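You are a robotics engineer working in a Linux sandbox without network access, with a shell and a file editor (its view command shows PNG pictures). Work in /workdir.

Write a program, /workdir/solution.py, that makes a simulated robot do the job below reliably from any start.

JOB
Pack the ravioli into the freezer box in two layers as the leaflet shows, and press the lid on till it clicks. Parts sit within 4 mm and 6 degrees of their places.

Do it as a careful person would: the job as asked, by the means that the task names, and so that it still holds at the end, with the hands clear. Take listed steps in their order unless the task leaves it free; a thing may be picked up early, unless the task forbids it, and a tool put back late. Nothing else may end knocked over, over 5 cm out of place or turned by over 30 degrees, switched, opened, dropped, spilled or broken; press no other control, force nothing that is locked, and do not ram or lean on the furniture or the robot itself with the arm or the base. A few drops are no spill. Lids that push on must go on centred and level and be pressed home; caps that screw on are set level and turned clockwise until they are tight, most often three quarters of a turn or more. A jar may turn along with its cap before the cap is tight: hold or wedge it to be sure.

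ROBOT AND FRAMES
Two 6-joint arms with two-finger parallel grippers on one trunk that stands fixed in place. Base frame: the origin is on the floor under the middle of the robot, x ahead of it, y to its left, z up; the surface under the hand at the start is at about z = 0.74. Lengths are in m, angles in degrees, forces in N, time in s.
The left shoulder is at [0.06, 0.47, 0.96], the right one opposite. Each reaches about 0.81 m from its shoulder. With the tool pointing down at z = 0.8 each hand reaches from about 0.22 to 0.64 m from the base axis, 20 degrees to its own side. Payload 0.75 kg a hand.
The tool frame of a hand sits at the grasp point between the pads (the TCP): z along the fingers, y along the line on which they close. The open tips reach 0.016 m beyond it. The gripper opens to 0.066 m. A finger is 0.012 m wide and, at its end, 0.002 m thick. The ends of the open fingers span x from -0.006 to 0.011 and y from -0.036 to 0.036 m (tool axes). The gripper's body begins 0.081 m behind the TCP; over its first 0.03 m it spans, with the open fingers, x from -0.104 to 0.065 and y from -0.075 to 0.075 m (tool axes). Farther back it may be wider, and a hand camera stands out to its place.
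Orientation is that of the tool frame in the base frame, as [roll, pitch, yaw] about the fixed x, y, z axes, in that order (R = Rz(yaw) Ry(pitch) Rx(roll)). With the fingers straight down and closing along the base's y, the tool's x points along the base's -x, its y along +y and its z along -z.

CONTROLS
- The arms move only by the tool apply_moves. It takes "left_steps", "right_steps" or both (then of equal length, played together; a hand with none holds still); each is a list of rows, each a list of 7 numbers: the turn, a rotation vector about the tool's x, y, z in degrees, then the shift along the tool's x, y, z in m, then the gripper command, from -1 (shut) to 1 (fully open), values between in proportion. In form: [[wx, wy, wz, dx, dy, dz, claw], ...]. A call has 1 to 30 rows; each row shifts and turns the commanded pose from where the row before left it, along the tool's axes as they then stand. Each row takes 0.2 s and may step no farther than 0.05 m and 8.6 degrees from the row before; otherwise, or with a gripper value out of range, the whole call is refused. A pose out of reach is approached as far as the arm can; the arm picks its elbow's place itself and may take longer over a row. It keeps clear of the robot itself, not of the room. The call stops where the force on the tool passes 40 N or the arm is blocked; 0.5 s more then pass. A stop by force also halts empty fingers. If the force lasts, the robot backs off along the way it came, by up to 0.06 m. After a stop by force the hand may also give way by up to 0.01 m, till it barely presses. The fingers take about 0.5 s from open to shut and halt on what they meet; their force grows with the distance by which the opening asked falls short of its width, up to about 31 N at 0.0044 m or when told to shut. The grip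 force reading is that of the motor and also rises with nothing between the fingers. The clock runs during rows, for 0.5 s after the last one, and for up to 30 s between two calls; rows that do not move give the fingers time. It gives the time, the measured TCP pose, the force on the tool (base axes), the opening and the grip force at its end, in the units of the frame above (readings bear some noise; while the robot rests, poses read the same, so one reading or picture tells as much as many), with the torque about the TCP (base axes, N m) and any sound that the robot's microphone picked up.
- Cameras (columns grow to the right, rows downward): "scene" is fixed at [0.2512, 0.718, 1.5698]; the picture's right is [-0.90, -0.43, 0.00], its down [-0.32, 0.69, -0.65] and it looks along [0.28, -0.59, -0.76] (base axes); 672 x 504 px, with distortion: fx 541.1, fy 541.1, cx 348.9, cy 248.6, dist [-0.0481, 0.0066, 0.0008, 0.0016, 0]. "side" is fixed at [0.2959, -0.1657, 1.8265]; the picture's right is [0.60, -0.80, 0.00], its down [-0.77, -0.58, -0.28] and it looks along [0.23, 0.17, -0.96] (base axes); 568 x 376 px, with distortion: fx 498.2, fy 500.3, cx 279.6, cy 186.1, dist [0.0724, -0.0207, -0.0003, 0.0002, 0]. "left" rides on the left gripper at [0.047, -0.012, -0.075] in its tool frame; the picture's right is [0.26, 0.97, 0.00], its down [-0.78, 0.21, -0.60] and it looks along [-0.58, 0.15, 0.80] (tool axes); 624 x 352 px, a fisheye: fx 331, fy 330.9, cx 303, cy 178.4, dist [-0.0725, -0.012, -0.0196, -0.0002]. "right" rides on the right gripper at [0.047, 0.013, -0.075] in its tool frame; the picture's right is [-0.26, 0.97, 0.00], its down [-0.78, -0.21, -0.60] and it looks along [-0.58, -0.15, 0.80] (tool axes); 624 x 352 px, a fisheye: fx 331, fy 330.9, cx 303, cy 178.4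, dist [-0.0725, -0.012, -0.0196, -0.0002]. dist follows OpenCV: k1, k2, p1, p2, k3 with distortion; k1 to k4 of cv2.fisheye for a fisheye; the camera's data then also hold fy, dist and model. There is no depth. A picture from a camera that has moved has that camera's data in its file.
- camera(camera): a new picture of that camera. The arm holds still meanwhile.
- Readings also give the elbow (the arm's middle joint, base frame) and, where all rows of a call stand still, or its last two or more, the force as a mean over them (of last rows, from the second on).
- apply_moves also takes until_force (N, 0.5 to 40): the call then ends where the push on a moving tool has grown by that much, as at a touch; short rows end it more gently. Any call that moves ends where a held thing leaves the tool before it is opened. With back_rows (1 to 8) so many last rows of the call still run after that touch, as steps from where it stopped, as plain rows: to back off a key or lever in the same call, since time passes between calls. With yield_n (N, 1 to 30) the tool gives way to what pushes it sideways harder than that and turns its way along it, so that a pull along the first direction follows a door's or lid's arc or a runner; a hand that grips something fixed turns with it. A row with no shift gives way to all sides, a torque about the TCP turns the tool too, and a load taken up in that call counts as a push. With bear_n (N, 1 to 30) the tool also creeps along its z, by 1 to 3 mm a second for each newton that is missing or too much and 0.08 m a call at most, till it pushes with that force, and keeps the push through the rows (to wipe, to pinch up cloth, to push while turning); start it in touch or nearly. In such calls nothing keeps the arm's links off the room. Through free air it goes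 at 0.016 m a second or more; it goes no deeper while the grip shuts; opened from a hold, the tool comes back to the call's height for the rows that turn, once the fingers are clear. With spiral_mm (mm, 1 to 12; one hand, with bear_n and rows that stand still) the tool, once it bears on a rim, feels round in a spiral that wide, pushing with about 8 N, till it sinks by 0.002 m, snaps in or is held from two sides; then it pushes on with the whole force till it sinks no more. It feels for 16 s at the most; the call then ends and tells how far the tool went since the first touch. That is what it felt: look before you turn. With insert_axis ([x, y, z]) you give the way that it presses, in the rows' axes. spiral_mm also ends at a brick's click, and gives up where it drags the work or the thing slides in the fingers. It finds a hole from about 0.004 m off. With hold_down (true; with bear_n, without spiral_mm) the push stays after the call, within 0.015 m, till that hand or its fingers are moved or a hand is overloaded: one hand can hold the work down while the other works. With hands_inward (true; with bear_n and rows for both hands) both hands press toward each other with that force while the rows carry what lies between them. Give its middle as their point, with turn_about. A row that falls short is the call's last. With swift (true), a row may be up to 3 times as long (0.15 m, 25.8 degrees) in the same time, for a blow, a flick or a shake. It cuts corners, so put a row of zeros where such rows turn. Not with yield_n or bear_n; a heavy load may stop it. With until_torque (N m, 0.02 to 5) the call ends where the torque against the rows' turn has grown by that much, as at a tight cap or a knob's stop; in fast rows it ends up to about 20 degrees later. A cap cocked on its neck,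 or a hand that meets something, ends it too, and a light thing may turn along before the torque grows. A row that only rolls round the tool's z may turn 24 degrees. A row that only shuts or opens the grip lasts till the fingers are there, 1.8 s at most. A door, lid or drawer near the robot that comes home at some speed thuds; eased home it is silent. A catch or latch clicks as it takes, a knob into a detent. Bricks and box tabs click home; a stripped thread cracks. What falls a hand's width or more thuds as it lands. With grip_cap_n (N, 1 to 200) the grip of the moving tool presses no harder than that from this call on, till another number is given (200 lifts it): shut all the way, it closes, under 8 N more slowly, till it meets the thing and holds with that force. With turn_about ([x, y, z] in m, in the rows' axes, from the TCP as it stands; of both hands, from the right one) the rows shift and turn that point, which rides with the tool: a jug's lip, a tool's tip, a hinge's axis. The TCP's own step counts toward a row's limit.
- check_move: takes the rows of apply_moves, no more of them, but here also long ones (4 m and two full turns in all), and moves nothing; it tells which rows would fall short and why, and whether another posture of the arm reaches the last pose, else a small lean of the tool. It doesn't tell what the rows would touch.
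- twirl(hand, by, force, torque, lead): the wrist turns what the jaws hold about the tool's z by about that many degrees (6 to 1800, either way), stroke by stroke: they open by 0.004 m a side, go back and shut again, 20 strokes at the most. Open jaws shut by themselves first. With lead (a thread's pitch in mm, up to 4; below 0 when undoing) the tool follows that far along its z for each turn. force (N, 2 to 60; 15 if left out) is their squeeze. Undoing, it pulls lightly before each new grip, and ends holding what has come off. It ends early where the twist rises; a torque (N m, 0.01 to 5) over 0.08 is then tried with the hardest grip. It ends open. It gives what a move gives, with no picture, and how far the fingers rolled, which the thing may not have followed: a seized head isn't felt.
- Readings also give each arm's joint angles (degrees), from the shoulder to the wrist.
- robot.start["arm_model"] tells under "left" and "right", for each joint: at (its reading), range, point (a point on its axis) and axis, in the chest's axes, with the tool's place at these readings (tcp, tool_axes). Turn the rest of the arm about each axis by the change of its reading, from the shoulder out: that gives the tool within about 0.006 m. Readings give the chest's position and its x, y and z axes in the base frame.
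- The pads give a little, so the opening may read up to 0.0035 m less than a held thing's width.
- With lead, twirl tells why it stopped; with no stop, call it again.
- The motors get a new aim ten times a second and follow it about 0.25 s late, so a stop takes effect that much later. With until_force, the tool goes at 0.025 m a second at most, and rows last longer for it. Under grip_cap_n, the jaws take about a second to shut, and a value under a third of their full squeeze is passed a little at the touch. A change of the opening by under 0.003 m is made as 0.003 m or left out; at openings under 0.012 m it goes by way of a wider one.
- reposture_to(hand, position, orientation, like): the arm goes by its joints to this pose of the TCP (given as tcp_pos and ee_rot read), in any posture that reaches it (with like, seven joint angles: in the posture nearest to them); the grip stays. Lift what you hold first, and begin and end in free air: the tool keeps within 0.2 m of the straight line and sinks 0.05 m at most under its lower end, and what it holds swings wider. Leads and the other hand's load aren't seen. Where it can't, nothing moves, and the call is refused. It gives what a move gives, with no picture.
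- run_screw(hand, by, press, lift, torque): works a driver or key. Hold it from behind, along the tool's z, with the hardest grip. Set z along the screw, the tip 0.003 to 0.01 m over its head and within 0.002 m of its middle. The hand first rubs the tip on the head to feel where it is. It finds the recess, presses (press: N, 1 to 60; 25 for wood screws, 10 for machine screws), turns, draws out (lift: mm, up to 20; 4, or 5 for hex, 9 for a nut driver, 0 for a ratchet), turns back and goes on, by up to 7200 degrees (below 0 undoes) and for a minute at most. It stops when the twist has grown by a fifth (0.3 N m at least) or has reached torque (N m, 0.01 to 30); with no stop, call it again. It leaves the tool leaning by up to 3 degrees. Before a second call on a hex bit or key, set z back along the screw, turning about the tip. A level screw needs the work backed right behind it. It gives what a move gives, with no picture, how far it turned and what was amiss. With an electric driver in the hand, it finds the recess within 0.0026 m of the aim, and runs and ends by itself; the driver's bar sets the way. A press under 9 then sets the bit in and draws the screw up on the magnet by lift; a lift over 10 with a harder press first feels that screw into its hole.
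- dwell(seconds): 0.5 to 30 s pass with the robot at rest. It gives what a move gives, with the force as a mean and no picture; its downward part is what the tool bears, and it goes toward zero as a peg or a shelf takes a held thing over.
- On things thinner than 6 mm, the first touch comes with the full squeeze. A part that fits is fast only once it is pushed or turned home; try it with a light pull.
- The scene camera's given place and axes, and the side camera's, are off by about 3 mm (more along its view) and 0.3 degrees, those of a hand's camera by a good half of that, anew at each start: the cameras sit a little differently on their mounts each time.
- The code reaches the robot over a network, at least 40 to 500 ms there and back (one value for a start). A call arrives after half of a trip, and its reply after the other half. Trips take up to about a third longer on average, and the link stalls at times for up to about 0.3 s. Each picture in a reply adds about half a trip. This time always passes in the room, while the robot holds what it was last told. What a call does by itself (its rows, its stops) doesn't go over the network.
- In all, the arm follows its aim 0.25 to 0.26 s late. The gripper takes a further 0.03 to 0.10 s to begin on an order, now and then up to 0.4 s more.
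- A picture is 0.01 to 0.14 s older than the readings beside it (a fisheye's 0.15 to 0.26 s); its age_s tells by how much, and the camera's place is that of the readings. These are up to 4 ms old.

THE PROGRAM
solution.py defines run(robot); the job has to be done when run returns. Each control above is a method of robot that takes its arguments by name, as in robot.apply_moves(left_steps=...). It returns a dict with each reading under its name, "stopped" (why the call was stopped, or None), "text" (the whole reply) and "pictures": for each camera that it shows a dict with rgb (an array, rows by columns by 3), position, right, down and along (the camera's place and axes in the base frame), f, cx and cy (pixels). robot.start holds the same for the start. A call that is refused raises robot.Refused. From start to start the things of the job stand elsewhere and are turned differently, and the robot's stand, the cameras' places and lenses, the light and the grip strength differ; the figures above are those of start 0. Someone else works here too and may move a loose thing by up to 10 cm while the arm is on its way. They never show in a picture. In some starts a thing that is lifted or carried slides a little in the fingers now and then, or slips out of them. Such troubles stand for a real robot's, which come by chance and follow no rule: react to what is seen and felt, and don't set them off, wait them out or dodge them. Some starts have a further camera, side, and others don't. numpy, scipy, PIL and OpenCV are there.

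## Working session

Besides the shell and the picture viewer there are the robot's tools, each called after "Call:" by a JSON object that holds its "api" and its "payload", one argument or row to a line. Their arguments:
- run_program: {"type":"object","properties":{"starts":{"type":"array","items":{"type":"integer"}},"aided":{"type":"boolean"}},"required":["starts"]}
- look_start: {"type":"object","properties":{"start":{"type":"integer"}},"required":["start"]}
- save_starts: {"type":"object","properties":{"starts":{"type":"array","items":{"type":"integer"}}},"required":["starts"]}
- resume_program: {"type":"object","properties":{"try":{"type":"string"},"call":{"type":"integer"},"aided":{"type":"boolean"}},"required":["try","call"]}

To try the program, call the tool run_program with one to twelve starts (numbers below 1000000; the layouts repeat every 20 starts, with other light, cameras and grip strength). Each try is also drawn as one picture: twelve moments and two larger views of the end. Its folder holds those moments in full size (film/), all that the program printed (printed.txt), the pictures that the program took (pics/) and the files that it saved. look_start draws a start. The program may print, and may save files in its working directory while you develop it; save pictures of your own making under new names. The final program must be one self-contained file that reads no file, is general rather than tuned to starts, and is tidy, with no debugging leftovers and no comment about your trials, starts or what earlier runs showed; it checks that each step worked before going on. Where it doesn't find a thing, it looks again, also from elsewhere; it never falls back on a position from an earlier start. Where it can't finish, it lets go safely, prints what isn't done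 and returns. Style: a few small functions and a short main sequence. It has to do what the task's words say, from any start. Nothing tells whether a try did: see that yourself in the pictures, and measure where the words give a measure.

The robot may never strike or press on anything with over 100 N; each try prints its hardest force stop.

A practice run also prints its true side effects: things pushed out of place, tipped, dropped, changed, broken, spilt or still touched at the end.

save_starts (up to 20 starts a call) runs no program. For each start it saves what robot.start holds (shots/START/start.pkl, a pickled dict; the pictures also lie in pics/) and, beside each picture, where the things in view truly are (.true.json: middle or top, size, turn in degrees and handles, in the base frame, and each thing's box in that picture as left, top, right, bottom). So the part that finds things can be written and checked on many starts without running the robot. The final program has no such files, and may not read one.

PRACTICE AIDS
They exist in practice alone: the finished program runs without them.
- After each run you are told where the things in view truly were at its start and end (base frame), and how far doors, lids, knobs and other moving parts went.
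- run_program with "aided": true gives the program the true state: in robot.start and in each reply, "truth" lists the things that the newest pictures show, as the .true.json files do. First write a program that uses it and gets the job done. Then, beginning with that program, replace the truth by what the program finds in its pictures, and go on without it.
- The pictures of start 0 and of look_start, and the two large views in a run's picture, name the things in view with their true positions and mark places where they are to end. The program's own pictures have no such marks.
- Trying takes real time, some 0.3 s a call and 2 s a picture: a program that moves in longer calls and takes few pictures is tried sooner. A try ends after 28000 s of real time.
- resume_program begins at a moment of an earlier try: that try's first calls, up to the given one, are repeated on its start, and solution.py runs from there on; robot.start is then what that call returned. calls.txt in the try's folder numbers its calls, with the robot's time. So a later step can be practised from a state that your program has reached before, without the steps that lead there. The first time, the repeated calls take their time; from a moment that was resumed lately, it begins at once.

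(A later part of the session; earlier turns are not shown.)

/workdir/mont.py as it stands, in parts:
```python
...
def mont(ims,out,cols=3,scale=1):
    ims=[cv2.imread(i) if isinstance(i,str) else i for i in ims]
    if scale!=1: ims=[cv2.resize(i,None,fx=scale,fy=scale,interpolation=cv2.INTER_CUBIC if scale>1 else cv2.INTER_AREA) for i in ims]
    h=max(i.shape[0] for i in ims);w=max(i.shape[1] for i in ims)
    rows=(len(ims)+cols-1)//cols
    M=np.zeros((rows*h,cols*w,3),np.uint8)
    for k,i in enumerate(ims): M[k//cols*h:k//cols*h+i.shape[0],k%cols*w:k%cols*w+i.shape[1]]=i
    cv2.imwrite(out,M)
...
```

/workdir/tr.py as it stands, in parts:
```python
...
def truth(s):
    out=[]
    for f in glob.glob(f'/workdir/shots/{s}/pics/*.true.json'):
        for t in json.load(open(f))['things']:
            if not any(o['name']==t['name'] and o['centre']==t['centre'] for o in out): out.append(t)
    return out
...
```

```bash
cd /workdir; ls; cat vis.py; cat kin.py; cat xlib.py
```

```text
S.pkl
cam.py
e.py
kin.py
mont.py
pics
runs
shots
solution.py
start0
t1.py
t2.py
t3.py
t4.py
t5.py
t6.py
t7.py
t8.py
t9.py
tr.py
v
vis.py
xlib.py
import numpy as np, cv2
from scipy.spatial.transform import Rotation as Rot

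def frame(p=(0,0,0), R=None, yaw=None):
    T=np.eye(4); T[:3,3]=p
    if yaw is not None: R=Rot.from_euler('z',yaw,degrees=True).as_matrix()
    if R is not None: T[:3,:3]=R
    return T
def apply(T,P): return P@T[:3,:3].T+T[:3,3]
inv=np.linalg.inv
def slab(lx,ly,levels,radius=0.0,at=(0,0)):
    """levels: (z, inset)"""
    a=np.radians(np.concatenate([np.array([0,30,60,90])+90*k for k in range(4)]))
    sx=np.repeat([1,-1,-1,1],4); sy=np.repeat([1,1,-1,-1],4); out=[]
    for z,i in levels:
        r=max(radius-i,0)
        out.append(np.c_[sx*(lx/2-i-r)+r*np.cos(a)+at[0], sy*(ly/2-i-r)+r*np.sin(a)+at[1], np.full(16,z)])
    return np.unique(np.vstack(out).round(6),axis=0)/1000
def turned(profile):
    a=np.linspace(0,2*np.pi,32,endpoint=False)
    return np.vstack([np.c_[r*np.cos(a),r*np.sin(a),np.full(32,z)] for r,z in profile])/1000

class View:
    def __init__(s,pic):
        s.pic=pic
        U,_,V=np.linalg.svd(np.array([pic['right'],pic['down'],pic['along']],float).T)
        s.T=frame(pic['position'],U@V); s.eye=s.T[:3,3]
        rgb=cv2.GaussianBlur(pic['rgb'].astype(np.float32),(0,0),0.8)
        L=np.log(rgb+12); r,g,b=L[...,0],L[...,1],L[...,2]
        s.rgb=rgb
        s.maps=dict(blue=b-r, white=L.min(2)*1.5, dark=-L.mean(2)*4, orange=r-b, green=2*g-r-b, pink=r+b-2*g)
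        s.hidden=np.zeros(r.shape,np.float32)
        if pic['model']=='fisheye':
            top=np.percentile(rgb.max(2),90)
            dark=((rgb.max(2)<0.36*top)&(np.ptp(L,axis=2)<0.3)).astype(np.uint8)
            dark=cv2.morphologyEx(dark,cv2.MORPH_OPEN,np.ones((7,7),np.uint8))
            s.hidden=cv2.dilate(dark,np.ones((9,9),np.uint8)).astype(np.float32)
    def project(s,X):
        p=s.pic; X=(X-s.eye)@s.T[:3,:3]; d=p['dist']
        r=np.hypot(X[...,0],X[...,1])+1e-12; t=np.arctan2(r,X[...,2])
        if p['model']=='fisheye':
            t2=np.minimum(t,1.15)**2
            k=t*(1+t2*(d[0]+t2*(d[1]+t2*(d[2]+t2*d[3]))))/r
            u,v=X[...,0]*k,X[...,1]*k
        else:
            k=np.tan(np.minimum(t,1.0))/r
            x,y=X[...,0]*k,X[...,1]*k; r2=x*x+y*y; k=1+r2*(d[0]+r2*(d[1]+r2*d[4]))
            u=x*k+2*d[2]*x*y+d[3]*(r2+2*x*x); v=y*k+d[2]*(r2+2*y*y)+2*d[3]*x*y
        return np.stack([u*p['f']+p['cx'],v*p['fy']+p['cy']],-1)
    def sample(s,img,uv,outside=0):
        m=uv.reshape(-1,uv.shape[-2],2).astype(np.float32)
        return cv2.remap(img,m,None,cv2.INTER_LINEAR,borderValue=outside).reshape(uv.shape[:-1])

def hull(V,eye):
    """outline of a convex body seen from eye: ordered vertices and the planes' outward normals"""
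    D=V-eye; D/=np.linalg.norm(D,axis=1,keepdims=True)
    w=D.mean(0); w/=np.linalg.norm(w); u=np.cross(w,[0.3,0.5,0.81]); u/=np.linalg.norm(u); v=np.cross(w,u)
    Q=np.c_[D@u,D@v]/np.maximum(D@w,0.02)[:,None]
    A=V[cv2.convexHull(Q.astype(np.float32),returnPoints=False)[:,0]]
    N=np.cross(A-eye,np.roll(A,-1,0)-eye); N/=np.linalg.norm(N,axis=1,keepdims=True)+1e-15
    return A, N*-np.sign((N@w).sum())
def outline(model,eye,spacing):
    """model: list of (vertices, cue, group)"""
    H=[hull(p[0],eye) for p in model]; Ps,Ts,Ns,Cs=[],[],[],[]
    for i,(A,N) in enumerate(H):
        E=np.roll(A,-1,0)-A; l=np.linalg.norm(E,axis=1)+1e-12; c=np.r_[0,np.cumsum(l)]
        t=np.arange(spacing/2,c[-1],spacing); k=np.searchsorted(c,t)-1
        P=A[k]+E[k]*((t-c[k])/l[k])[:,None]; keep=np.ones(len(P),bool)
        for j,(B,M) in enumerate(H):
            depth=((P-eye)@M.T).max(1)
            if j!=i and model[j][1]==model[i][1]: keep&=depth>0.0008
        Ps.append(P[keep]);Ts.append((E/l[:,None])[k][keep]);Ns.append(N[k][keep]);Cs+=[model[i][1]]*int(keep.sum())
    return np.vstack(Ps),np.vstack(Ts),np.vstack(Ns),np.array(Cs)

def profiles(view,model,T,reach,spacing):
    P,E,N,C=outline(model,apply(inv(T),view.eye),spacing)
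    X=apply(T,P); uv=view.project(X); R=T[:3,:3]
    t=view.project(X+1e-4*E@R.T)-uv; n=np.c_[t[:,1],-t[:,0]]; lt=np.linalg.norm(t,axis=1); n/=lt[:,None]+1e-12
    n*=np.sign(((view.project(X+1e-4*N@R.T)-uv)*n).sum(1))[:,None]
    off=np.arange(-reach-1,reach+1.1,1.0 if reach>8 else 0.5); k=1 if reach>8 else 2
    line=uv[:,None]+off[None,:,None]*n[:,None]
    val=np.zeros(line.shape[:2],np.float32)
    for c in set(C): val[C==c]=view.sample(view.maps[c],line[C==c])
    hid=view.sample(view.hidden,line,1)>0.01
    G=val[:,:-2*k]-val[:,2*k:]; hid=hid[:,:-2*k]|hid[:,2*k:]
    G[hid]=0
    seen=~hid[:,hid.shape[1]//2]
    return X,uv,n,off[k:-k],G,seen,np.minimum(lt/1e-4*spacing/4,1),C

def fit(view,model,T0,sigma,widths=(24,16,10,6,4,2.5,1.5,1.5),spacing=0.003,start=None,floor=0.04):
    """sigma: prior spread (x,y,z m; rx,ry,rz deg) about T0 in base axes"""
    T=(T0 if start is None else start).copy(); prior=1/np.r_[sigma[:3],np.radians(sigma[3:])]**2
    for w in widths:
        X,uv,n,off,G,seen,size,C=profiles(view,model,T,int(2*w+1),spacing)
        J=np.zeros((len(X),6)); c=T[:3,3]
        for a in range(3):
            e=np.eye(3)[a]
            J[:,a]=((view.project(X+1e-5*e)-uv)*n).sum(1)/1e-5
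            J[:,3+a]=((view.project(X+1e-5*np.cross(e,X-c))-uv)*n).sum(1)/1e-5
        G=np.maximum(G-floor,0); G=G*G
        G=G/(G.max(1,keepdims=True)+0.01)
        d0=np.r_[c-T0[:3,3],Rot.from_matrix(T[:3,:3]@T0[:3,:3].T).as_rotvec()]
        d=np.zeros(6)
        for _ in range(4):
            W=G*np.exp(-0.5*((off[None]-(J@d)[:,None])/w)**2); s=W.sum(1)
            r=(W@off)/(s+1e-9); q=W.max(1); wt=size*q/(q+0.15)/(4*(1+0.25*w*w))
            Hs=J.T@(J*wt[:,None])+np.diag(prior)
            d=np.linalg.solve(Hs,J.T@(wt*r)-prior*d0)
        T[:3,3]+=d[:3]; T[:3,:3]=Rot.from_rotvec(d[3:]).as_matrix()@T[:3,:3]
    good=(q>0.3)&(abs(r-J@d)<1.2)
    return T,dict(score=(size*good*seen).sum()/((size*seen).sum()+3),n=(size*seen).sum(),cov=np.sqrt(np.diag(inv(Hs))),uv=uv,good=good,seen=seen,res=r-J@d,X=X,C=C)
def draw(view,infos,s=2,flip=None):
    im=cv2.resize(view.pic['rgb'][:,:,::-1],None,fx=s,fy=s,interpolation=cv2.INTER_CUBIC)
    for f in infos:
        for p,g,v in zip(f['uv'],f['good'],f['seen']):
            cv2.circle(im,tuple(np.round(((p+0.5)*s-0.5)*4).astype(int).clip(-99999,99999).tolist()),5,(0,255,0) if g else (0,0,255) if v else (255,0,255),-1,cv2.LINE_AA,2)
    return im[::-1,::-1].copy() if view.pic['model']=='fisheye' else im
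def show(T): return f"{(T[:3,3]*1000).round(1)} {Rot.from_matrix(T[:3,:3]).as_euler('zyx',degrees=True)[::-1].round(1)}"
import numpy as np
from scipy.spatial.transform import Rotation as Rot
class Kin:
    def __init__(s,m):
        k=[0,1,3,4,5,6]; s.q0=np.radians(np.array(m['at'])[k]); s.P=np.array(m['point'])[k]+[0,0,0.96]; s.A=np.array(m['axis'])[k]; s.A/=np.linalg.norm(s.A,axis=1,keepdims=True)
        s.p=np.array(m['tcp'])+[0,0,0.96]; s.R=Rot.from_matrix(np.array(m['tool_axes']).T).as_matrix()
    def fk(s,q):
        R=np.eye(3);t=np.zeros(3);ax=[];pt=[]
        for a,p,d in zip(s.A,s.P,q-s.q0):
            ax.append(R@a);pt.append(R@p+t); Q=Rot.from_rotvec(a*d).as_matrix(); t=t+R@(p-Q@p); R=R@Q
        p=R@s.p+t; ax=np.array(ax)
        return p,R@s.R,np.vstack([np.cross(ax,p-np.array(pt)).T,ax.T])
    def ik(s,p,R,q):
        q=q.copy()
        for _ in range(20):
            a,B,J=s.fk(q); e=np.r_[p-a,Rot.from_matrix(R@B.T).as_rotvec()]; q+=np.linalg.solve(J,e)
            if abs(e).max()<1e-7: break
        return q
import numpy as np, pickle, time
from scipy.spatial.transform import Rotation as Rot
LOG=[]
SH={'left':np.array([0.06,0.47,0.96]),'right':np.array([0.06,-0.47,0.96])}
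def pose(r,h):
    return np.array(r[h+'_tcp_pos']), Rot.from_euler('xyz',r[h+'_ee_rot'],degrees=True).as_matrix()
def down(yaw=0,pitch=0,roll=0):
    return Rot.from_euler('z',yaw,degrees=True).as_matrix()@Rot.from_euler('y',-pitch,degrees=True).as_matrix()@Rot.from_euler('x',roll,degrees=True).as_matrix()@np.diag([-1.,1,-1])
def reach(h,p,R): return np.linalg.norm(np.array(p)-0.2*R[:,2]-SH[h])
def rows(p0,R0,p1,R1,g,step=0.03,ang=7):
    rv=Rot.from_matrix(R0.T@R1).as_rotvec(degrees=True)
    n=max(1,int(np.ceil(max(np.linalg.norm(p1-p0)/step,np.linalg.norm(rv)/ang))))
    out=[];R=R0
    for i in range(n):
        out.append([*(rv/n),*(R.T@(p1-p0)/n),g]); R=R@Rot.from_rotvec(rv/n,degrees=True).as_matrix()
    return [[float(x) for x in r] for r in out]
class X:
    def __init__(s,robot):
        s.r=robot; s.st={h:pose(robot.start,h) for h in('left','right')}; s.last=robot.start; s.g={'left':1,'right':1}
    def go(s,h,p,R,g=None,pic=None,step=0.03,quiet=False,**kw):
        p=np.array(p,float)
        if g is None: g=s.g[h]
        s.g[h]=g
        if reach(h,p,R)>0.6: print('OUT OF REACH',h,p,reach(h,p,R)); return
        rr=rows(*s.st[h],p,R,g,step)
        for k in range(0,len(rr),30):
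            r=s.r.apply_moves(**{h+'_steps':rr[k:k+30]},**kw)
            if r['stopped']: break
        s.st[h]=(p,R); s.last=r
        q,Q=pose(r,h)
        if not quiet: print(h[0],p.round(4),'err',((q-p)*1000).round(1),'rot',Rot.from_matrix(Q@R.T).as_rotvec(degrees=True).round(1),r['stopped'] or '','F',r[h+'_force'],'w',r[h+'_width'],r[h+'_gripper_force'])
        if r['stopped']: s.st[h]=(q,Q)
        if pic: s.pic(h if pic is True else pic)
        return r
    def pic(s,c):
        r=s.r.camera(camera=c); LOG.append((c,s.last,r)); return r
    def save(s): pickle.dump(LOG,open('log.pkl','wb'))
```

View /workdir/start0/pics/000_scene.png

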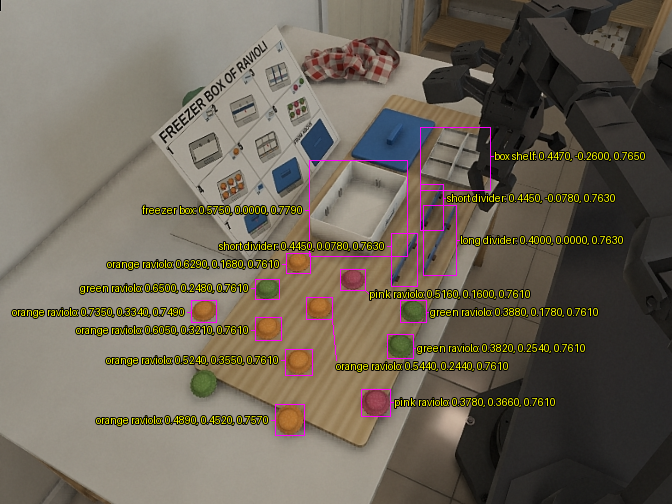

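```bash
cd /workdir; cat tr.py cam.py mont.py; cat e.py | head -80; python3 - <<'E'
from tr import *
import pickle,numpy as np
for s in range(20):
    st=pickle.load(open(f'shots/{s}/start.pkl','rb'))
    print(s,list(st['pictures']),np.round(st['pictures']['scene']['position'],2),st['pictures']['scene']['rgb'].shape[:2], st['left_tcp_pos'],st['right_tcp_pos'])
print(truth(0))
E
```

```text
import json,glob
def truth(s):
    out=[]
    for f in glob.glob(f'/workdir/shots/{s}/pics/*.true.json'):
        for t in json.load(open(f))['things']:
            if not any(o['name']==t['name'] and o['centre']==t['centre'] for o in out): out.append(t)
    return out
if __name__=='__main__':
    import numpy as np
    for s in range(20):
        T=truth(s)
        print(s,' | '.join(f"{t['name'][:7]} {t['centre'][0]:.3f} {t['centre'][1]:.3f} {t['yaw']:.0f}" for t in T if 'raviolo' not in t['name']))
        R=[t for t in T if 'raviolo' in t['name']]
        P=np.array([t['centre'][:2] for t in R])
        D=np.linalg.norm(P[:,None]-P[None],axis=2)+np.eye(len(P))
        print('    ',len(R),'x',P[:,0].min(),P[:,0].max(),'y',P[:,1].min(),P[:,1].max(),'mind',D.min().round(3),'tilts',[t['tilt'] for t in R if t['tilt']], 'z',sorted(set(t['centre'][2] for t in R)), [t['foot_top_z'] for t in T if t['name']=='freezer box'])
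import numpy as np, cv2
def camR(p): 
    R=np.array([p['right'],p['down'],p['along']],float); U,_,V=np.linalg.svd(R); return U@V
def proj_c(p,X):
    X=np.asarray(X,float); d=p['dist']
    if p['model']=='fisheye':
        r=np.hypot(X[...,0],X[...,1])+1e-12; t=np.arctan2(r,X[...,2]); t2=t*t
        s=t*(1+t2*(d[0]+t2*(d[1]+t2*(d[2]+t2*d[3]))))/r
        u,v=X[...,0]*s,X[...,1]*s
    else:
        x,y=X[...,0]/X[...,2],X[...,1]/X[...,2]; r2=x*x+y*y; k=1+r2*(d[0]+r2*(d[1]+r2*d[4]))
        u=x*k+2*d[2]*x*y+d[3]*(r2+2*x*x); v=y*k+d[2]*(r2+2*y*y)+2*d[3]*x*y
    return np.stack([u*p['f']+p['cx'],v*p['fy']+p['cy']],-1)
def proj(p,X): return proj_c(p,(np.asarray(X)-p['position'])@camR(p).T)
def top(p,z,x0,x1,y0,y1,res):
    xs=np.arange(x1,x0,-res); ys=np.arange(y1,y0,-res)
    G=np.stack([*np.meshgrid(xs,ys,indexing='ij'),np.full((len(xs),len(ys)),z)],-1)
    uv=proj(p,G).astype(np.float32)
    return cv2.remap(p['rgb'],uv[...,0],uv[...,1],cv2.INTER_LINEAR)
import sys,cv2,numpy as np
def mont(ims,out,cols=3,scale=1):
    ims=[cv2.imread(i) if isinstance(i,str) else i for i in ims]
    if scale!=1: ims=[cv2.resize(i,None,fx=scale,fy=scale,interpolation=cv2.INTER_CUBIC if scale>1 else cv2.INTER_AREA) for i in ims]
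    h=max(i.shape[0] for i in ims);w=max(i.shape[1] for i in ims)
    rows=(len(ims)+cols-1)//cols
    M=np.zeros((rows*h,cols*w,3),np.uint8)
    for k,i in enumerate(ims): M[k//cols*h:k//cols*h+i.shape[0],k%cols*w:k%cols*w+i.shape[1]]=i
    cv2.imwrite(out,M)
if __name__=='__main__':
    mont(sys.argv[4:],sys.argv[1],int(sys.argv[2]),float(sys.argv[3]))
def run(robot):
    x=X(robot); go=lambda *a,**k: x.go(*a,quiet=True,**k)
    rng=np.random.default_rng(0)
    D=[t for t in robot.start['truth'] if t['name']=='long divider'][0]['centre']
    lid=np.array([D[0]+0.2,D[1]-0.265,0])
    go('left',[0.35,0.35,1.0],down())
    for yaw,p in ((0,0),(45,10),(90,0),(135,0),(90,17),(-45,17),(-90,0),(-130,0),(-45,0),(0,20)):
        R=down(yaw,p)
        go('right',lid+[0,-0.01,0.85]+R[:,0]*[1,1,0]*(0.02+p*0.002),R,pic=True)
    sh=np.array([D[0]+0.047,D[1]-0.26,0])
    for yaw,p in ((0,0),(90,0),(90,20),(-90,0),(0,20)):
        R=down(yaw,p)
        go('right',sh+[0,0,0.85]+R[:,0]*[1,1,0]*(0.02+p*0.002),R,pic=True)
    go('right',[0.33,-0.06,0.85],down(0),pic=True)
    go('right',[0.36,-0.06,0.85],down(60,15),pic=True)
    for p,R in (([0.45,0.25,0.86],down()),([0.45,0.25,0.86],down(-60)),([0.45,0.25,0.86],down(60)),([0.55,0.3,0.85],down(-20,20)),([0.36,0.3,0.85],down(20,0))):
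        go('left',p,R,pic=True)
    FR=[]
    for c,R in ((lid+[0,-0.07,0.84],down(90)),(np.array([0.38,-0.06,0.84]),down(50,15))):
        for i in range(45):
            s=rng.choice([0.002,0.004,0.008,0.015])
            p=c+np.clip(rng.normal(0,s,3),-0.02,0.02)*[0.7,0.7,1]; Q=Rot.from_rotvec(rng.normal(0,s*150,3),degrees=True).as_matrix()@R
            r=go('right',p,Q)
            if r: FR.append((p,Q,{k:v for k,v in r.items() if k.startswith('right')}))
    pickle.dump((FR,robot.start['arm_model']),open('fr.pkl','wb'))
    x.save()
0 ['scene', 'right', 'left', 'side'] [0.25 0.72 1.57] (504, 672) [0.3058, 0.1782, 1.0904] [0.3429, -0.0818, 0.9951]
1 ['scene', 'right', 'left', 'side'] [0.09 1.16 1.59] (504, 672) [0.3069, 0.1756, 1.0672] [0.275, -0.0855, 1.0555]
2 ['scene', 'right', 'left', 'side'] [0.9  0.76 1.86] (504, 672) [0.3473, 0.2313, 1.0258] [0.3401, -0.0911, 0.9722]
3 ['scene', 'right', 'left', 'side'] [ 0.27 -0.85  1.47] (504, 672) [0.3368, 0.1044, 1.0118] [0.3068, -0.1749, 1.0577]
4 ['scene', 'right', 'left', 'side'] [ 0.84 -0.57  1.55] (504, 672) [0.3507, 0.2276, 1.0555] [0.327, -0.1318, 1.015]
5 ['scene', 'right', 'left', 'side'] [0.64 0.66 1.59] (504, 672) [0.3279, 0.1304, 1.0409] [0.3293, -0.1257, 1.0165]
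6 ['scene', 'right', 'left', 'side'] [-0.05 -0.33  1.7 ] (504, 672) [0.3522, 0.2238, 1.0606] [0.3367, -0.1021, 1.0187]
7 ['scene', 'right', 'left', 'side'] [0.62 0.65 1.47] (504, 672) [0.2753, 0.0869, 1.0684] [0.3124, -0.1646, 1.0455]
8 ['scene', 'right', 'left', 'side'] [0.9  0.66 1.42] (504, 672) [0.3662, 0.2007, 1.0348] [0.39, -0.1462, 0.9721]
9 ['scene', 'right', 'left', 'side'] [ 0.95 -0.14  1.69] (504, 672) [0.4047, 0.2838, 1.0552] [0.3422, -0.0833, 1.0359]
10 ['scene', 'right', 'left', 'side'] [0.22 0.91 1.44] (504, 672) [0.3043, 0.1801, 1.0792] [0.3397, -0.0944, 1.0006]
11 ['scene', 'right', 'left', 'side'] [-0.07  1.06  1.62] (504, 672) [0.3265, 0.1336, 1.0289] [0.3296, -0.124, 1.0559]
12 ['scene', 'right', 'left', 'side'] [ 0.16 -0.81  1.39] (504, 672) [0.3387, 0.0994, 1.0046] [0.3772, -0.1766, 0.9938]
13 ['scene', 'right', 'left', 'side'] [0.63 0.73 1.43] (504, 672) [0.377, 0.1783, 1.004] [0.3591, -0.2125, 1.014]
14 ['scene', 'right', 'left', 'side'] [0.84 0.87 1.78] (504, 672) [0.3781, 0.1768, 1.0008] [0.3703, -0.1917, 1.0322]
15 ['scene', 'right', 'left', 'side'] [0.27 0.83 1.41] (504, 672) [0.3217, 0.1459, 1.0479] [0.3269, -0.1312, 1.019]
16 ['scene', 'right', 'left', 'side'] [ 0.2  -0.68  1.49] (504, 672) [0.2999, 0.1882, 1.0985] [0.2736, -0.0915, 1.071]
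17 ['scene', 'right', 'left', 'side'] [0.36 0.78 1.52] (504, 672) [0.3086, 0.1721, 1.1006] [0.3314, -0.1212, 1.0478]
18 ['scene', 'right', 'left', 'side'] [-0.17  1.11  1.55] (504, 672) [0.4256, 0.292, 1.0421] [0.3496, -0.0402, 0.9714]
19 ['scene', 'right', 'left', 'side'] [-0.77  1.58  2.  ] (504, 672) [0.3144, 0.1622, 1.0445] [0.2822, -0.0585, 1.0529]
[{'name': 'freezer box', 'centre': [0.575, 0.0, 0.779], 'size': [0.192, 0.132, 0.054], 'yaw': -90.0, 'tilt': 0, 'foot_top_z': [0.752, 0.806], 'box': [243, 130, 349, 231]}, {'name': 'long divider', 'centre': [0.4, 0.0, 0.763], 'size': [0.184, 0.003, 0.022], 'yaw': -90.0, 'tilt': 0, 'foot_top_z': [0.752, 0.774], 'box': [212, 218, 281, 271]}, {'name': 'short divider', 'centre': [0.445, 0.078, 0.763], 'size': [0.124, 0.003, 0.022], 'yaw': -90.0, 'tilt': 0, 'foot_top_z': [0.752, 0.774], 'box': [208, 189, 254, 225]}, {'name': 'short divider', 'centre': [0.445, -0.078, 0.763], 'size': [0.124, 0.003, 0.022], 'yaw': -90.0, 'tilt': 0, 'foot_top_z': [0.752, 0.774], 'box': [278, 242, 312, 269]}, {'name': 'box shelf', 'centre': [0.447, -0.26, 0.765], 'size': [0.183, 0.123, 0.026], 'yaw': -88.0, 'tilt': 0, 'foot_top_z': [0.752, 0.778], 'box': [307, 254, 412, 355]}, {'name': 'orange raviolo', 'centre': [0.489, 0.452, 0.757], 'size': [0.046, 0.046, 0.017], 'yaw': -160.0, 'tilt': 22, 'foot_top_z': [0.737, 0.776], 'box': [111, 93, 128, 101]}, {'name': 'orange raviolo', 'centre': [0.544, 0.244, 0.761], 'size': [0.046, 0.046, 0.017], 'yaw': 120.0, 'tilt': 0, 'foot_top_z': [0.752, 0.769], 'box': [192, 123, 212, 143]}, {'name': 'orange raviolo', 'centre': [0.735, 0.334, 0.749], 'size': [0.046, 0.046, 0.017], 'yaw': -34.0, 'tilt': 0, 'foot_top_z': [0.74, 0.757], 'box': [214, 47, 234, 64]}, {'name': 'orange raviolo', 'centre': [0.629, 0.168, 0.761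], 'size': [0.046, 0.046, 0.017], 'yaw': -177.0, 'tilt': 0, 'foot_top_z': [0.752, 0.769], 'box': [240, 115, 260, 133]}, {'name': 'orange raviolo', 'centre': [0.524, 0.355, 0.761], 'size': [0.046, 0.046, 0.017], 'yaw': -66.0, 'tilt': 0, 'foot_top_z': [0.752, 0.769], 'box': [149, 103, 170, 122]}, {'name': 'orange raviolo', 'centre': [0.605, 0.321, 0.761], 'size': [0.046, 0.046, 0.017], 'yaw': 90.0, 'tilt': 0, 'foot_top_z': [0.752, 0.769], 'box': [183, 86, 203, 104]}, {'name': 'green raviolo', 'centre': [0.382, 0.254, 0.761], 'size': [0.046, 0.046, 0.017], 'yaw': 86.0, 'tilt': 0, 'foot_top_z': [0.752, 0.769], 'box': [142, 174, 163, 194]}, {'name': 'pink raviolo', 'centre': [0.516, 0.16, 0.761], 'size': [0.046, 0.046, 0.017], 'yaw': -31.0, 'tilt': 0, 'foot_top_z': [0.752, 0.769], 'box': [213, 153, 233, 172]}, {'name': 'green raviolo', 'centre': [0.65, 0.248, 0.761], 'size': [0.046, 0.046, 0.017], 'yaw': -51.0, 'tilt': 0, 'foot_top_z': [0.752, 0.769], 'box': [219, 89, 240, 107]}, {'name': 'green raviolo', 'centre': [0.388, 0.178, 0.761], 'size': [0.046, 0.046, 0.017], 'yaw': -20.0, 'tilt': 0, 'foot_top_z': [0.752, 0.769], 'box': [170, 192, 191, 212]}, {'name': 'pink raviolo', 'centre': [0.378, 0.366, 0.761], 'size': [0.046, 0.046, 0.017], 'yaw': 53.0, 'tilt': 0, 'foot_top_z': [0.752, 0.769], 'box': [106, 147, 124, 166]}]
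```

```bash
cd /workdir; python3 tr.py; python3 mont.py v/sc_all.png 5 0.56 $(for i in $(seq 0 19); do ls shots/$i/pics/*scene.png | head -1; done)
```

```text
0 freezer 0.575 0.000 -90 | long di 0.400 0.000 -90 | short d 0.445 0.078 -90 | short d 0.445 -0.078 -90 | box she 0.447 -0.260 -88
     11 x 0.378 0.735 y 0.16 0.452 mind 0.076 tilts [22] z [0.749, 0.757, 0.761] [[0.752, 0.806]]
1 freezer 0.526 -0.020 21 | long di 0.345 0.003 -90 | short d 0.390 0.081 -90 | short d 0.389 -0.075 -90 | box she 0.391 -0.257 -88
     11 x 0.295 0.676 y 0.148 0.429 mind 0.074 tilts [19] z [0.749, 0.756, 0.761] [[0.752, 0.806]]
2 freezer 0.438 -0.049 87 | long di 0.293 -0.041 -90 | short d 0.338 0.037 -90 | short d 0.337 -0.119 -90 | box she 0.338 -0.301 -88
     11 x 0.284 0.544 y 0.128 0.409 mind 0.07 tilts [24] z [0.757, 0.761] [[0.752, 0.806]]
3 freezer 0.526 -0.173 63 | long di 0.350 -0.150 -90 | short d 0.395 -0.072 -90 | short d 0.395 -0.228 -90 | box she 0.397 -0.410 -88
     11 x 0.303 0.66 y -0.03 0.304 mind 0.081 tilts [24, 22, 20] z [0.749, 0.756, 0.757, 0.761] [[0.752, 0.806]]
4 freezer 0.525 -0.050 -90 | long di 0.350 -0.050 -90 | short d 0.395 0.028 -90 | short d 0.395 -0.128 -90 | box she 0.355 -0.302 -96
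     11 x 0.352 0.627 y 0.105 0.396 mind 0.07 tilts [28] z [0.758, 0.761] [[0.752, 0.806]]
5 freezer 0.459 -0.087 78 | long di 0.300 -0.050 -90 | short d 0.345 0.028 -90 | short d 0.345 -0.128 -90 | box she 0.347 -0.310 -88
     11 x 0.283 0.632 y 0.093 0.423 mind 0.085 tilts [] z [0.749, 0.761] [[0.752, 0.806]]
6 freezer 0.462 -0.011 -135 | long di 0.288 0.010 -90 | short d 0.334 0.088 -90 | short d 0.333 -0.068 -90 | box she 0.334 -0.250 -88
     11 x 0.278 0.633 y 0.146 0.442 mind 0.072 tilts [] z [0.749, 0.761] [[0.752, 0.806]]
7 freezer 0.470 -0.093 -90 | long di 0.295 -0.095 -90 | short d 0.340 -0.016 -90 | short d 0.341 -0.172 -90 | box she 0.344 -0.354 -88
     11 x 0.317 0.642 y 0.068 0.311 mind 0.072 tilts [] z [0.749, 0.761] [[0.752, 0.806]]
8 freezer 0.475 -0.081 22 | long di 0.300 -0.050 -90 | short d 0.345 0.028 -90 | short d 0.345 -0.128 -90 | box she 0.347 -0.310 -88
     11 x 0.28 0.615 y 0.119 0.447 mind 0.074 tilts [] z [0.749, 0.761] [[0.752, 0.806]]
9 freezer 0.525 0.000 -90 | long di 0.350 0.000 -90 | short d 0.395 0.078 -90 | short d 0.395 -0.078 -90 | box she 0.397 -0.260 -88
     11 x 0.306 0.681 y 0.145 0.473 mind 0.077 tilts [25] z [0.749, 0.757, 0.761] [[0.752, 0.806]]
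10 freezer 0.544 0.045 -94 | long di 0.391 0.063 -91 | short d 0.436 0.141 -91 | short d 0.435 -0.015 -91 | box she 0.435 -0.197 -89
     11 x 0.371 0.734 y 0.208 0.502 mind 0.073 tilts [] z [0.749, 0.761] [[0.752, 0.806]]
11 freezer 0.485 -0.028 178 | long di 0.300 -0.050 -90 | short d 0.345 0.028 -90 | short d 0.345 -0.128 -90 | box she 0.347 -0.310 -88
     11 x 0.271 0.63 y 0.113 0.425 mind 0.073 tilts [] z [0.749, 0.761] [[0.752, 0.806]]
12 freezer 0.525 -0.100 -90 | long di 0.350 -0.100 -90 | short d 0.395 -0.022 -90 | short d 0.395 -0.178 -90 | box she 0.397 -0.360 -88
     11 x 0.355 0.69 y 0.057 0.363 mind 0.076 tilts [] z [0.749, 0.761] [[0.752, 0.806]]
13 freezer 0.475 -0.100 -90 | long di 0.300 -0.100 -90 | short d 0.345 -0.022 -90 | short d 0.345 -0.178 -90 | box she 0.347 -0.360 -88
     11 x 0.269 0.648 y 0.044 0.37 mind 0.08 tilts [] z [0.749, 0.761] [[0.752, 0.806]]
14 freezer 0.475 -0.100 -90 | long di 0.300 -0.100 -90 | short d 0.345 -0.022 -90 | short d 0.345 -0.178 -90 | box she 0.347 -0.360 -88
     11 x 0.281 0.649 y 0.05 0.398 mind 0.078 tilts [] z [0.749, 0.761] [[0.752, 0.806]]
15 freezer 0.540 0.003 -179 | long di 0.350 -0.050 -90 | short d 0.395 0.028 -90 | short d 0.395 -0.128 -90 | box she 0.397 -0.310 -88
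     11 x 0.327 0.658 y 0.119 0.372 mind 0.074 tilts [16] z [0.755, 0.761] [[0.752, 0.806]]
16 freezer 0.480 -0.030 -105 | long di 0.300 0.000 -90 | short d 0.345 0.078 -90 | short d 0.345 -0.078 -90 | box she 0.347 -0.260 -88
     11 x 0.286 0.55 y 0.169 0.486 mind 0.071 tilts [] z [0.749, 0.761] [[0.752, 0.806]]
17 freezer 0.472 -0.031 6 | long di 0.300 -0.050 -90 | short d 0.345 0.028 -90 | short d 0.345 -0.128 -90 | box she 0.347 -0.310 -88
     11 x 0.279 0.646 y 0.12 0.399 mind 0.073 tilts [] z [0.749, 0.761] [[0.752, 0.806]]
18 freezer 0.503 0.071 -98 | long di 0.350 0.050 -90 | short d 0.395 0.128 -90 | short d 0.395 -0.028 -90 | box she 0.397 -0.210 -88
     11 x 0.301 0.673 y 0.201 0.542 mind 0.069 tilts [25, 21] z [0.749, 0.756, 0.757, 0.761] [[0.752, 0.806]]
19 freezer 0.535 0.003 -168 | long di 0.350 0.000 -90 | short d 0.395 0.078 -90 | short d 0.395 -0.078 -90 | box she 0.397 -0.260 -88
     11 x 0.3 0.673 y 0.129 0.447 mind 0.078 tilts [27, 19] z [0.749, 0.756, 0.758, 0.761] [[0.752, 0.806]]
```

View /workdir/v/sc_all.png

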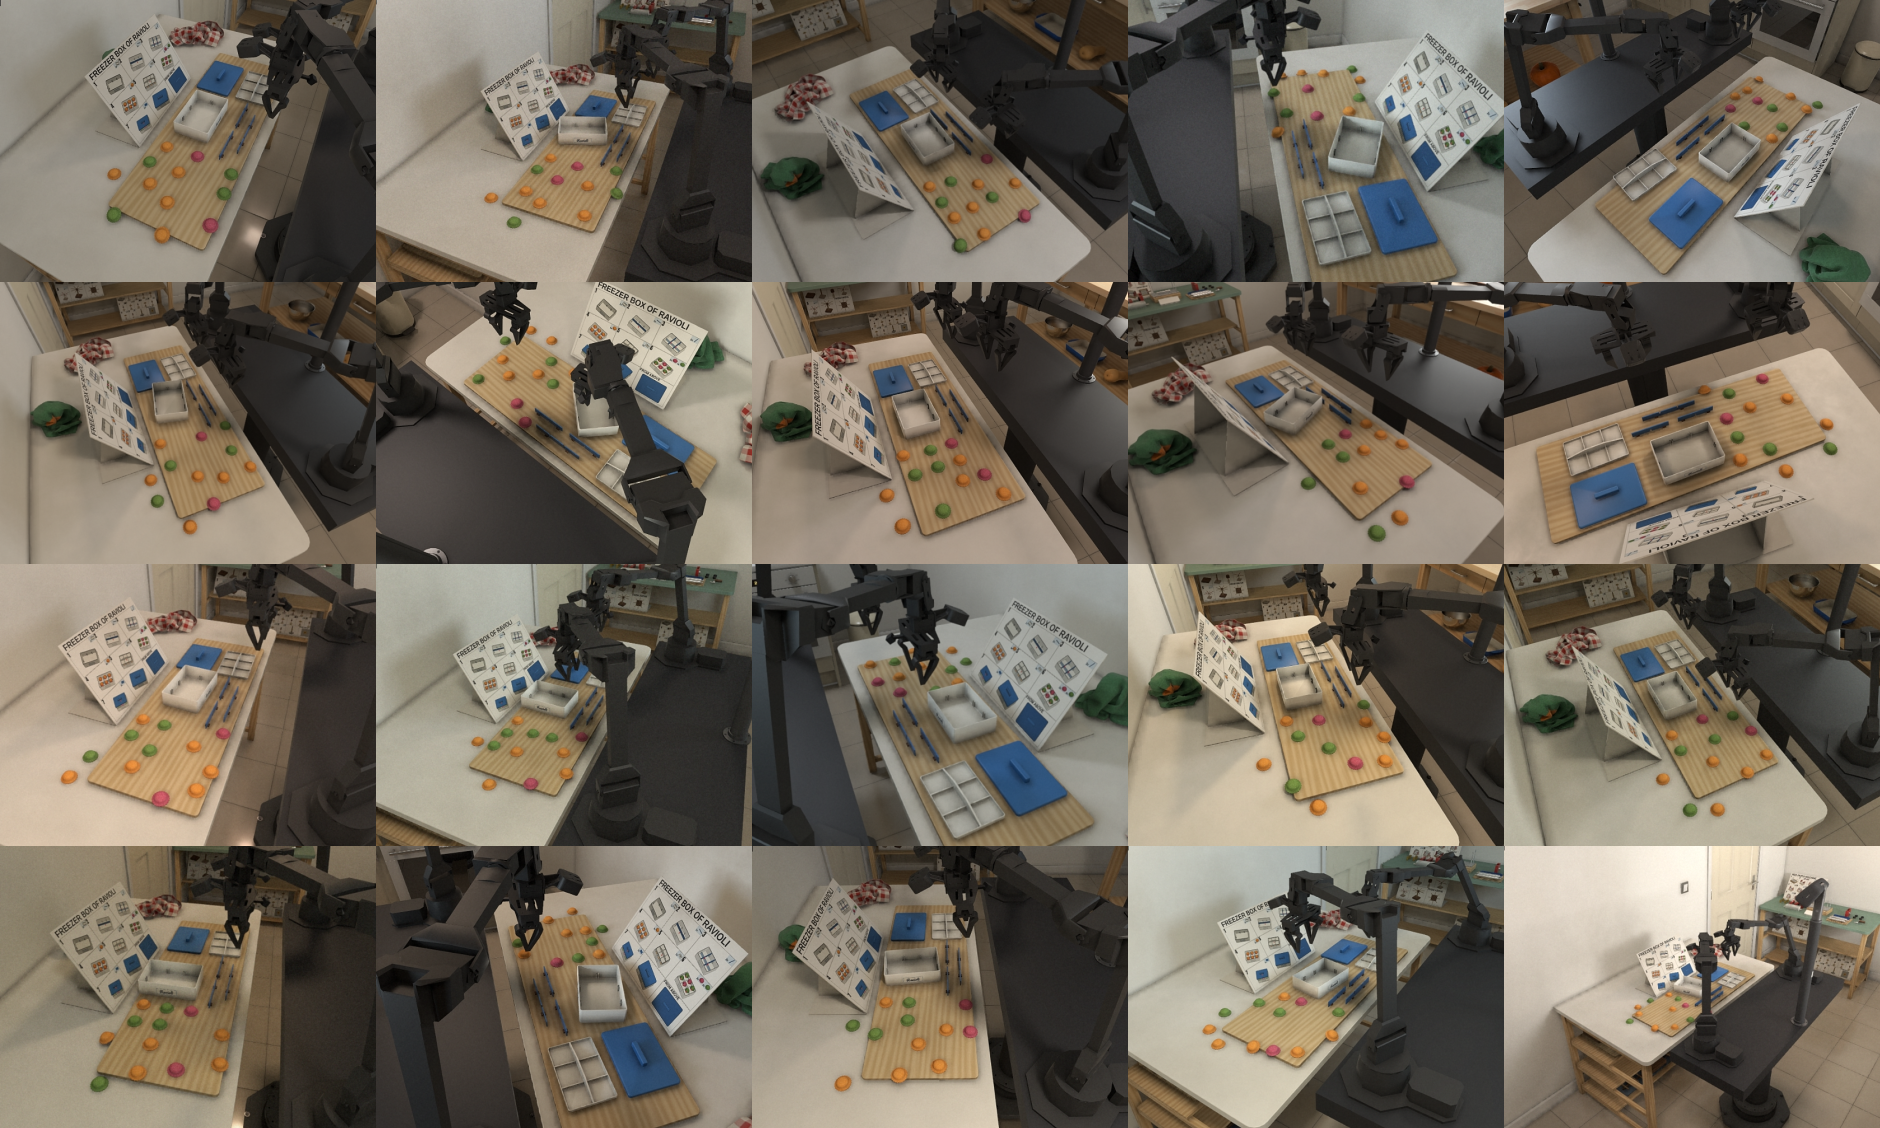

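```bash
cd /workdir; python3 - <<'E'
import pickle,numpy as np,cv2
from mont import mont
L=pickle.load(open('runs/004_start0/log.pkl','rb'))
print(len(L))
ims=[L[i][2]['pictures'][L[i][0]]['rgb'][::-1,::-1,::-1].copy() for i in (2,11,15,17)]
ims+= [cv2.imread(f'shots/{s}/pics/000_right.png')[::-1,::-1].copy() for s in (3,8)]
mont(ims,'v/a.png',3,1)
E
ls shots/3/pics; cat t9.py | head -50
```

```text
22
000_left.json
000_left.png
000_left.true.json
000_right.json
000_right.png
000_right.true.json
000_scene.json
000_scene.png
000_scene.true.json
000_side.json
000_side.png
000_side.true.json
import numpy as np
from xlib import down
def pts(w):
    out=[]
    for h in np.arange(0,76,.5):
        xs=(-5-0.43*min(h,68),5+max(0.27*h,0.33*h))
        yo=w/2+1+min(0.45*h,25)
        out+=[[x,s*yo,-h] for x in xs for s in(1,-1)]
    return np.array(out)
for name,div,rim in(('low',22,51),):
  for tipz in(6,8,10,12):
    for lean in(-30,-25,-20,-15,15,20,25,30):
        best=None
        for hd in range(-180,180,5):
            P=pts(38)@down(hd,lean).T+[0,0,tipz]
            w=31.5-P[P[:,2]<rim][:,:2].max(); d=30.3+P[P[:,2]<div][:,:2].min()
            if best is None or min(w,d)>best[0]: best=min(w,d),hd,round(w,1),round(d,1)
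        print(tipz,lean,best[1:],end=' | ')
    print()
```

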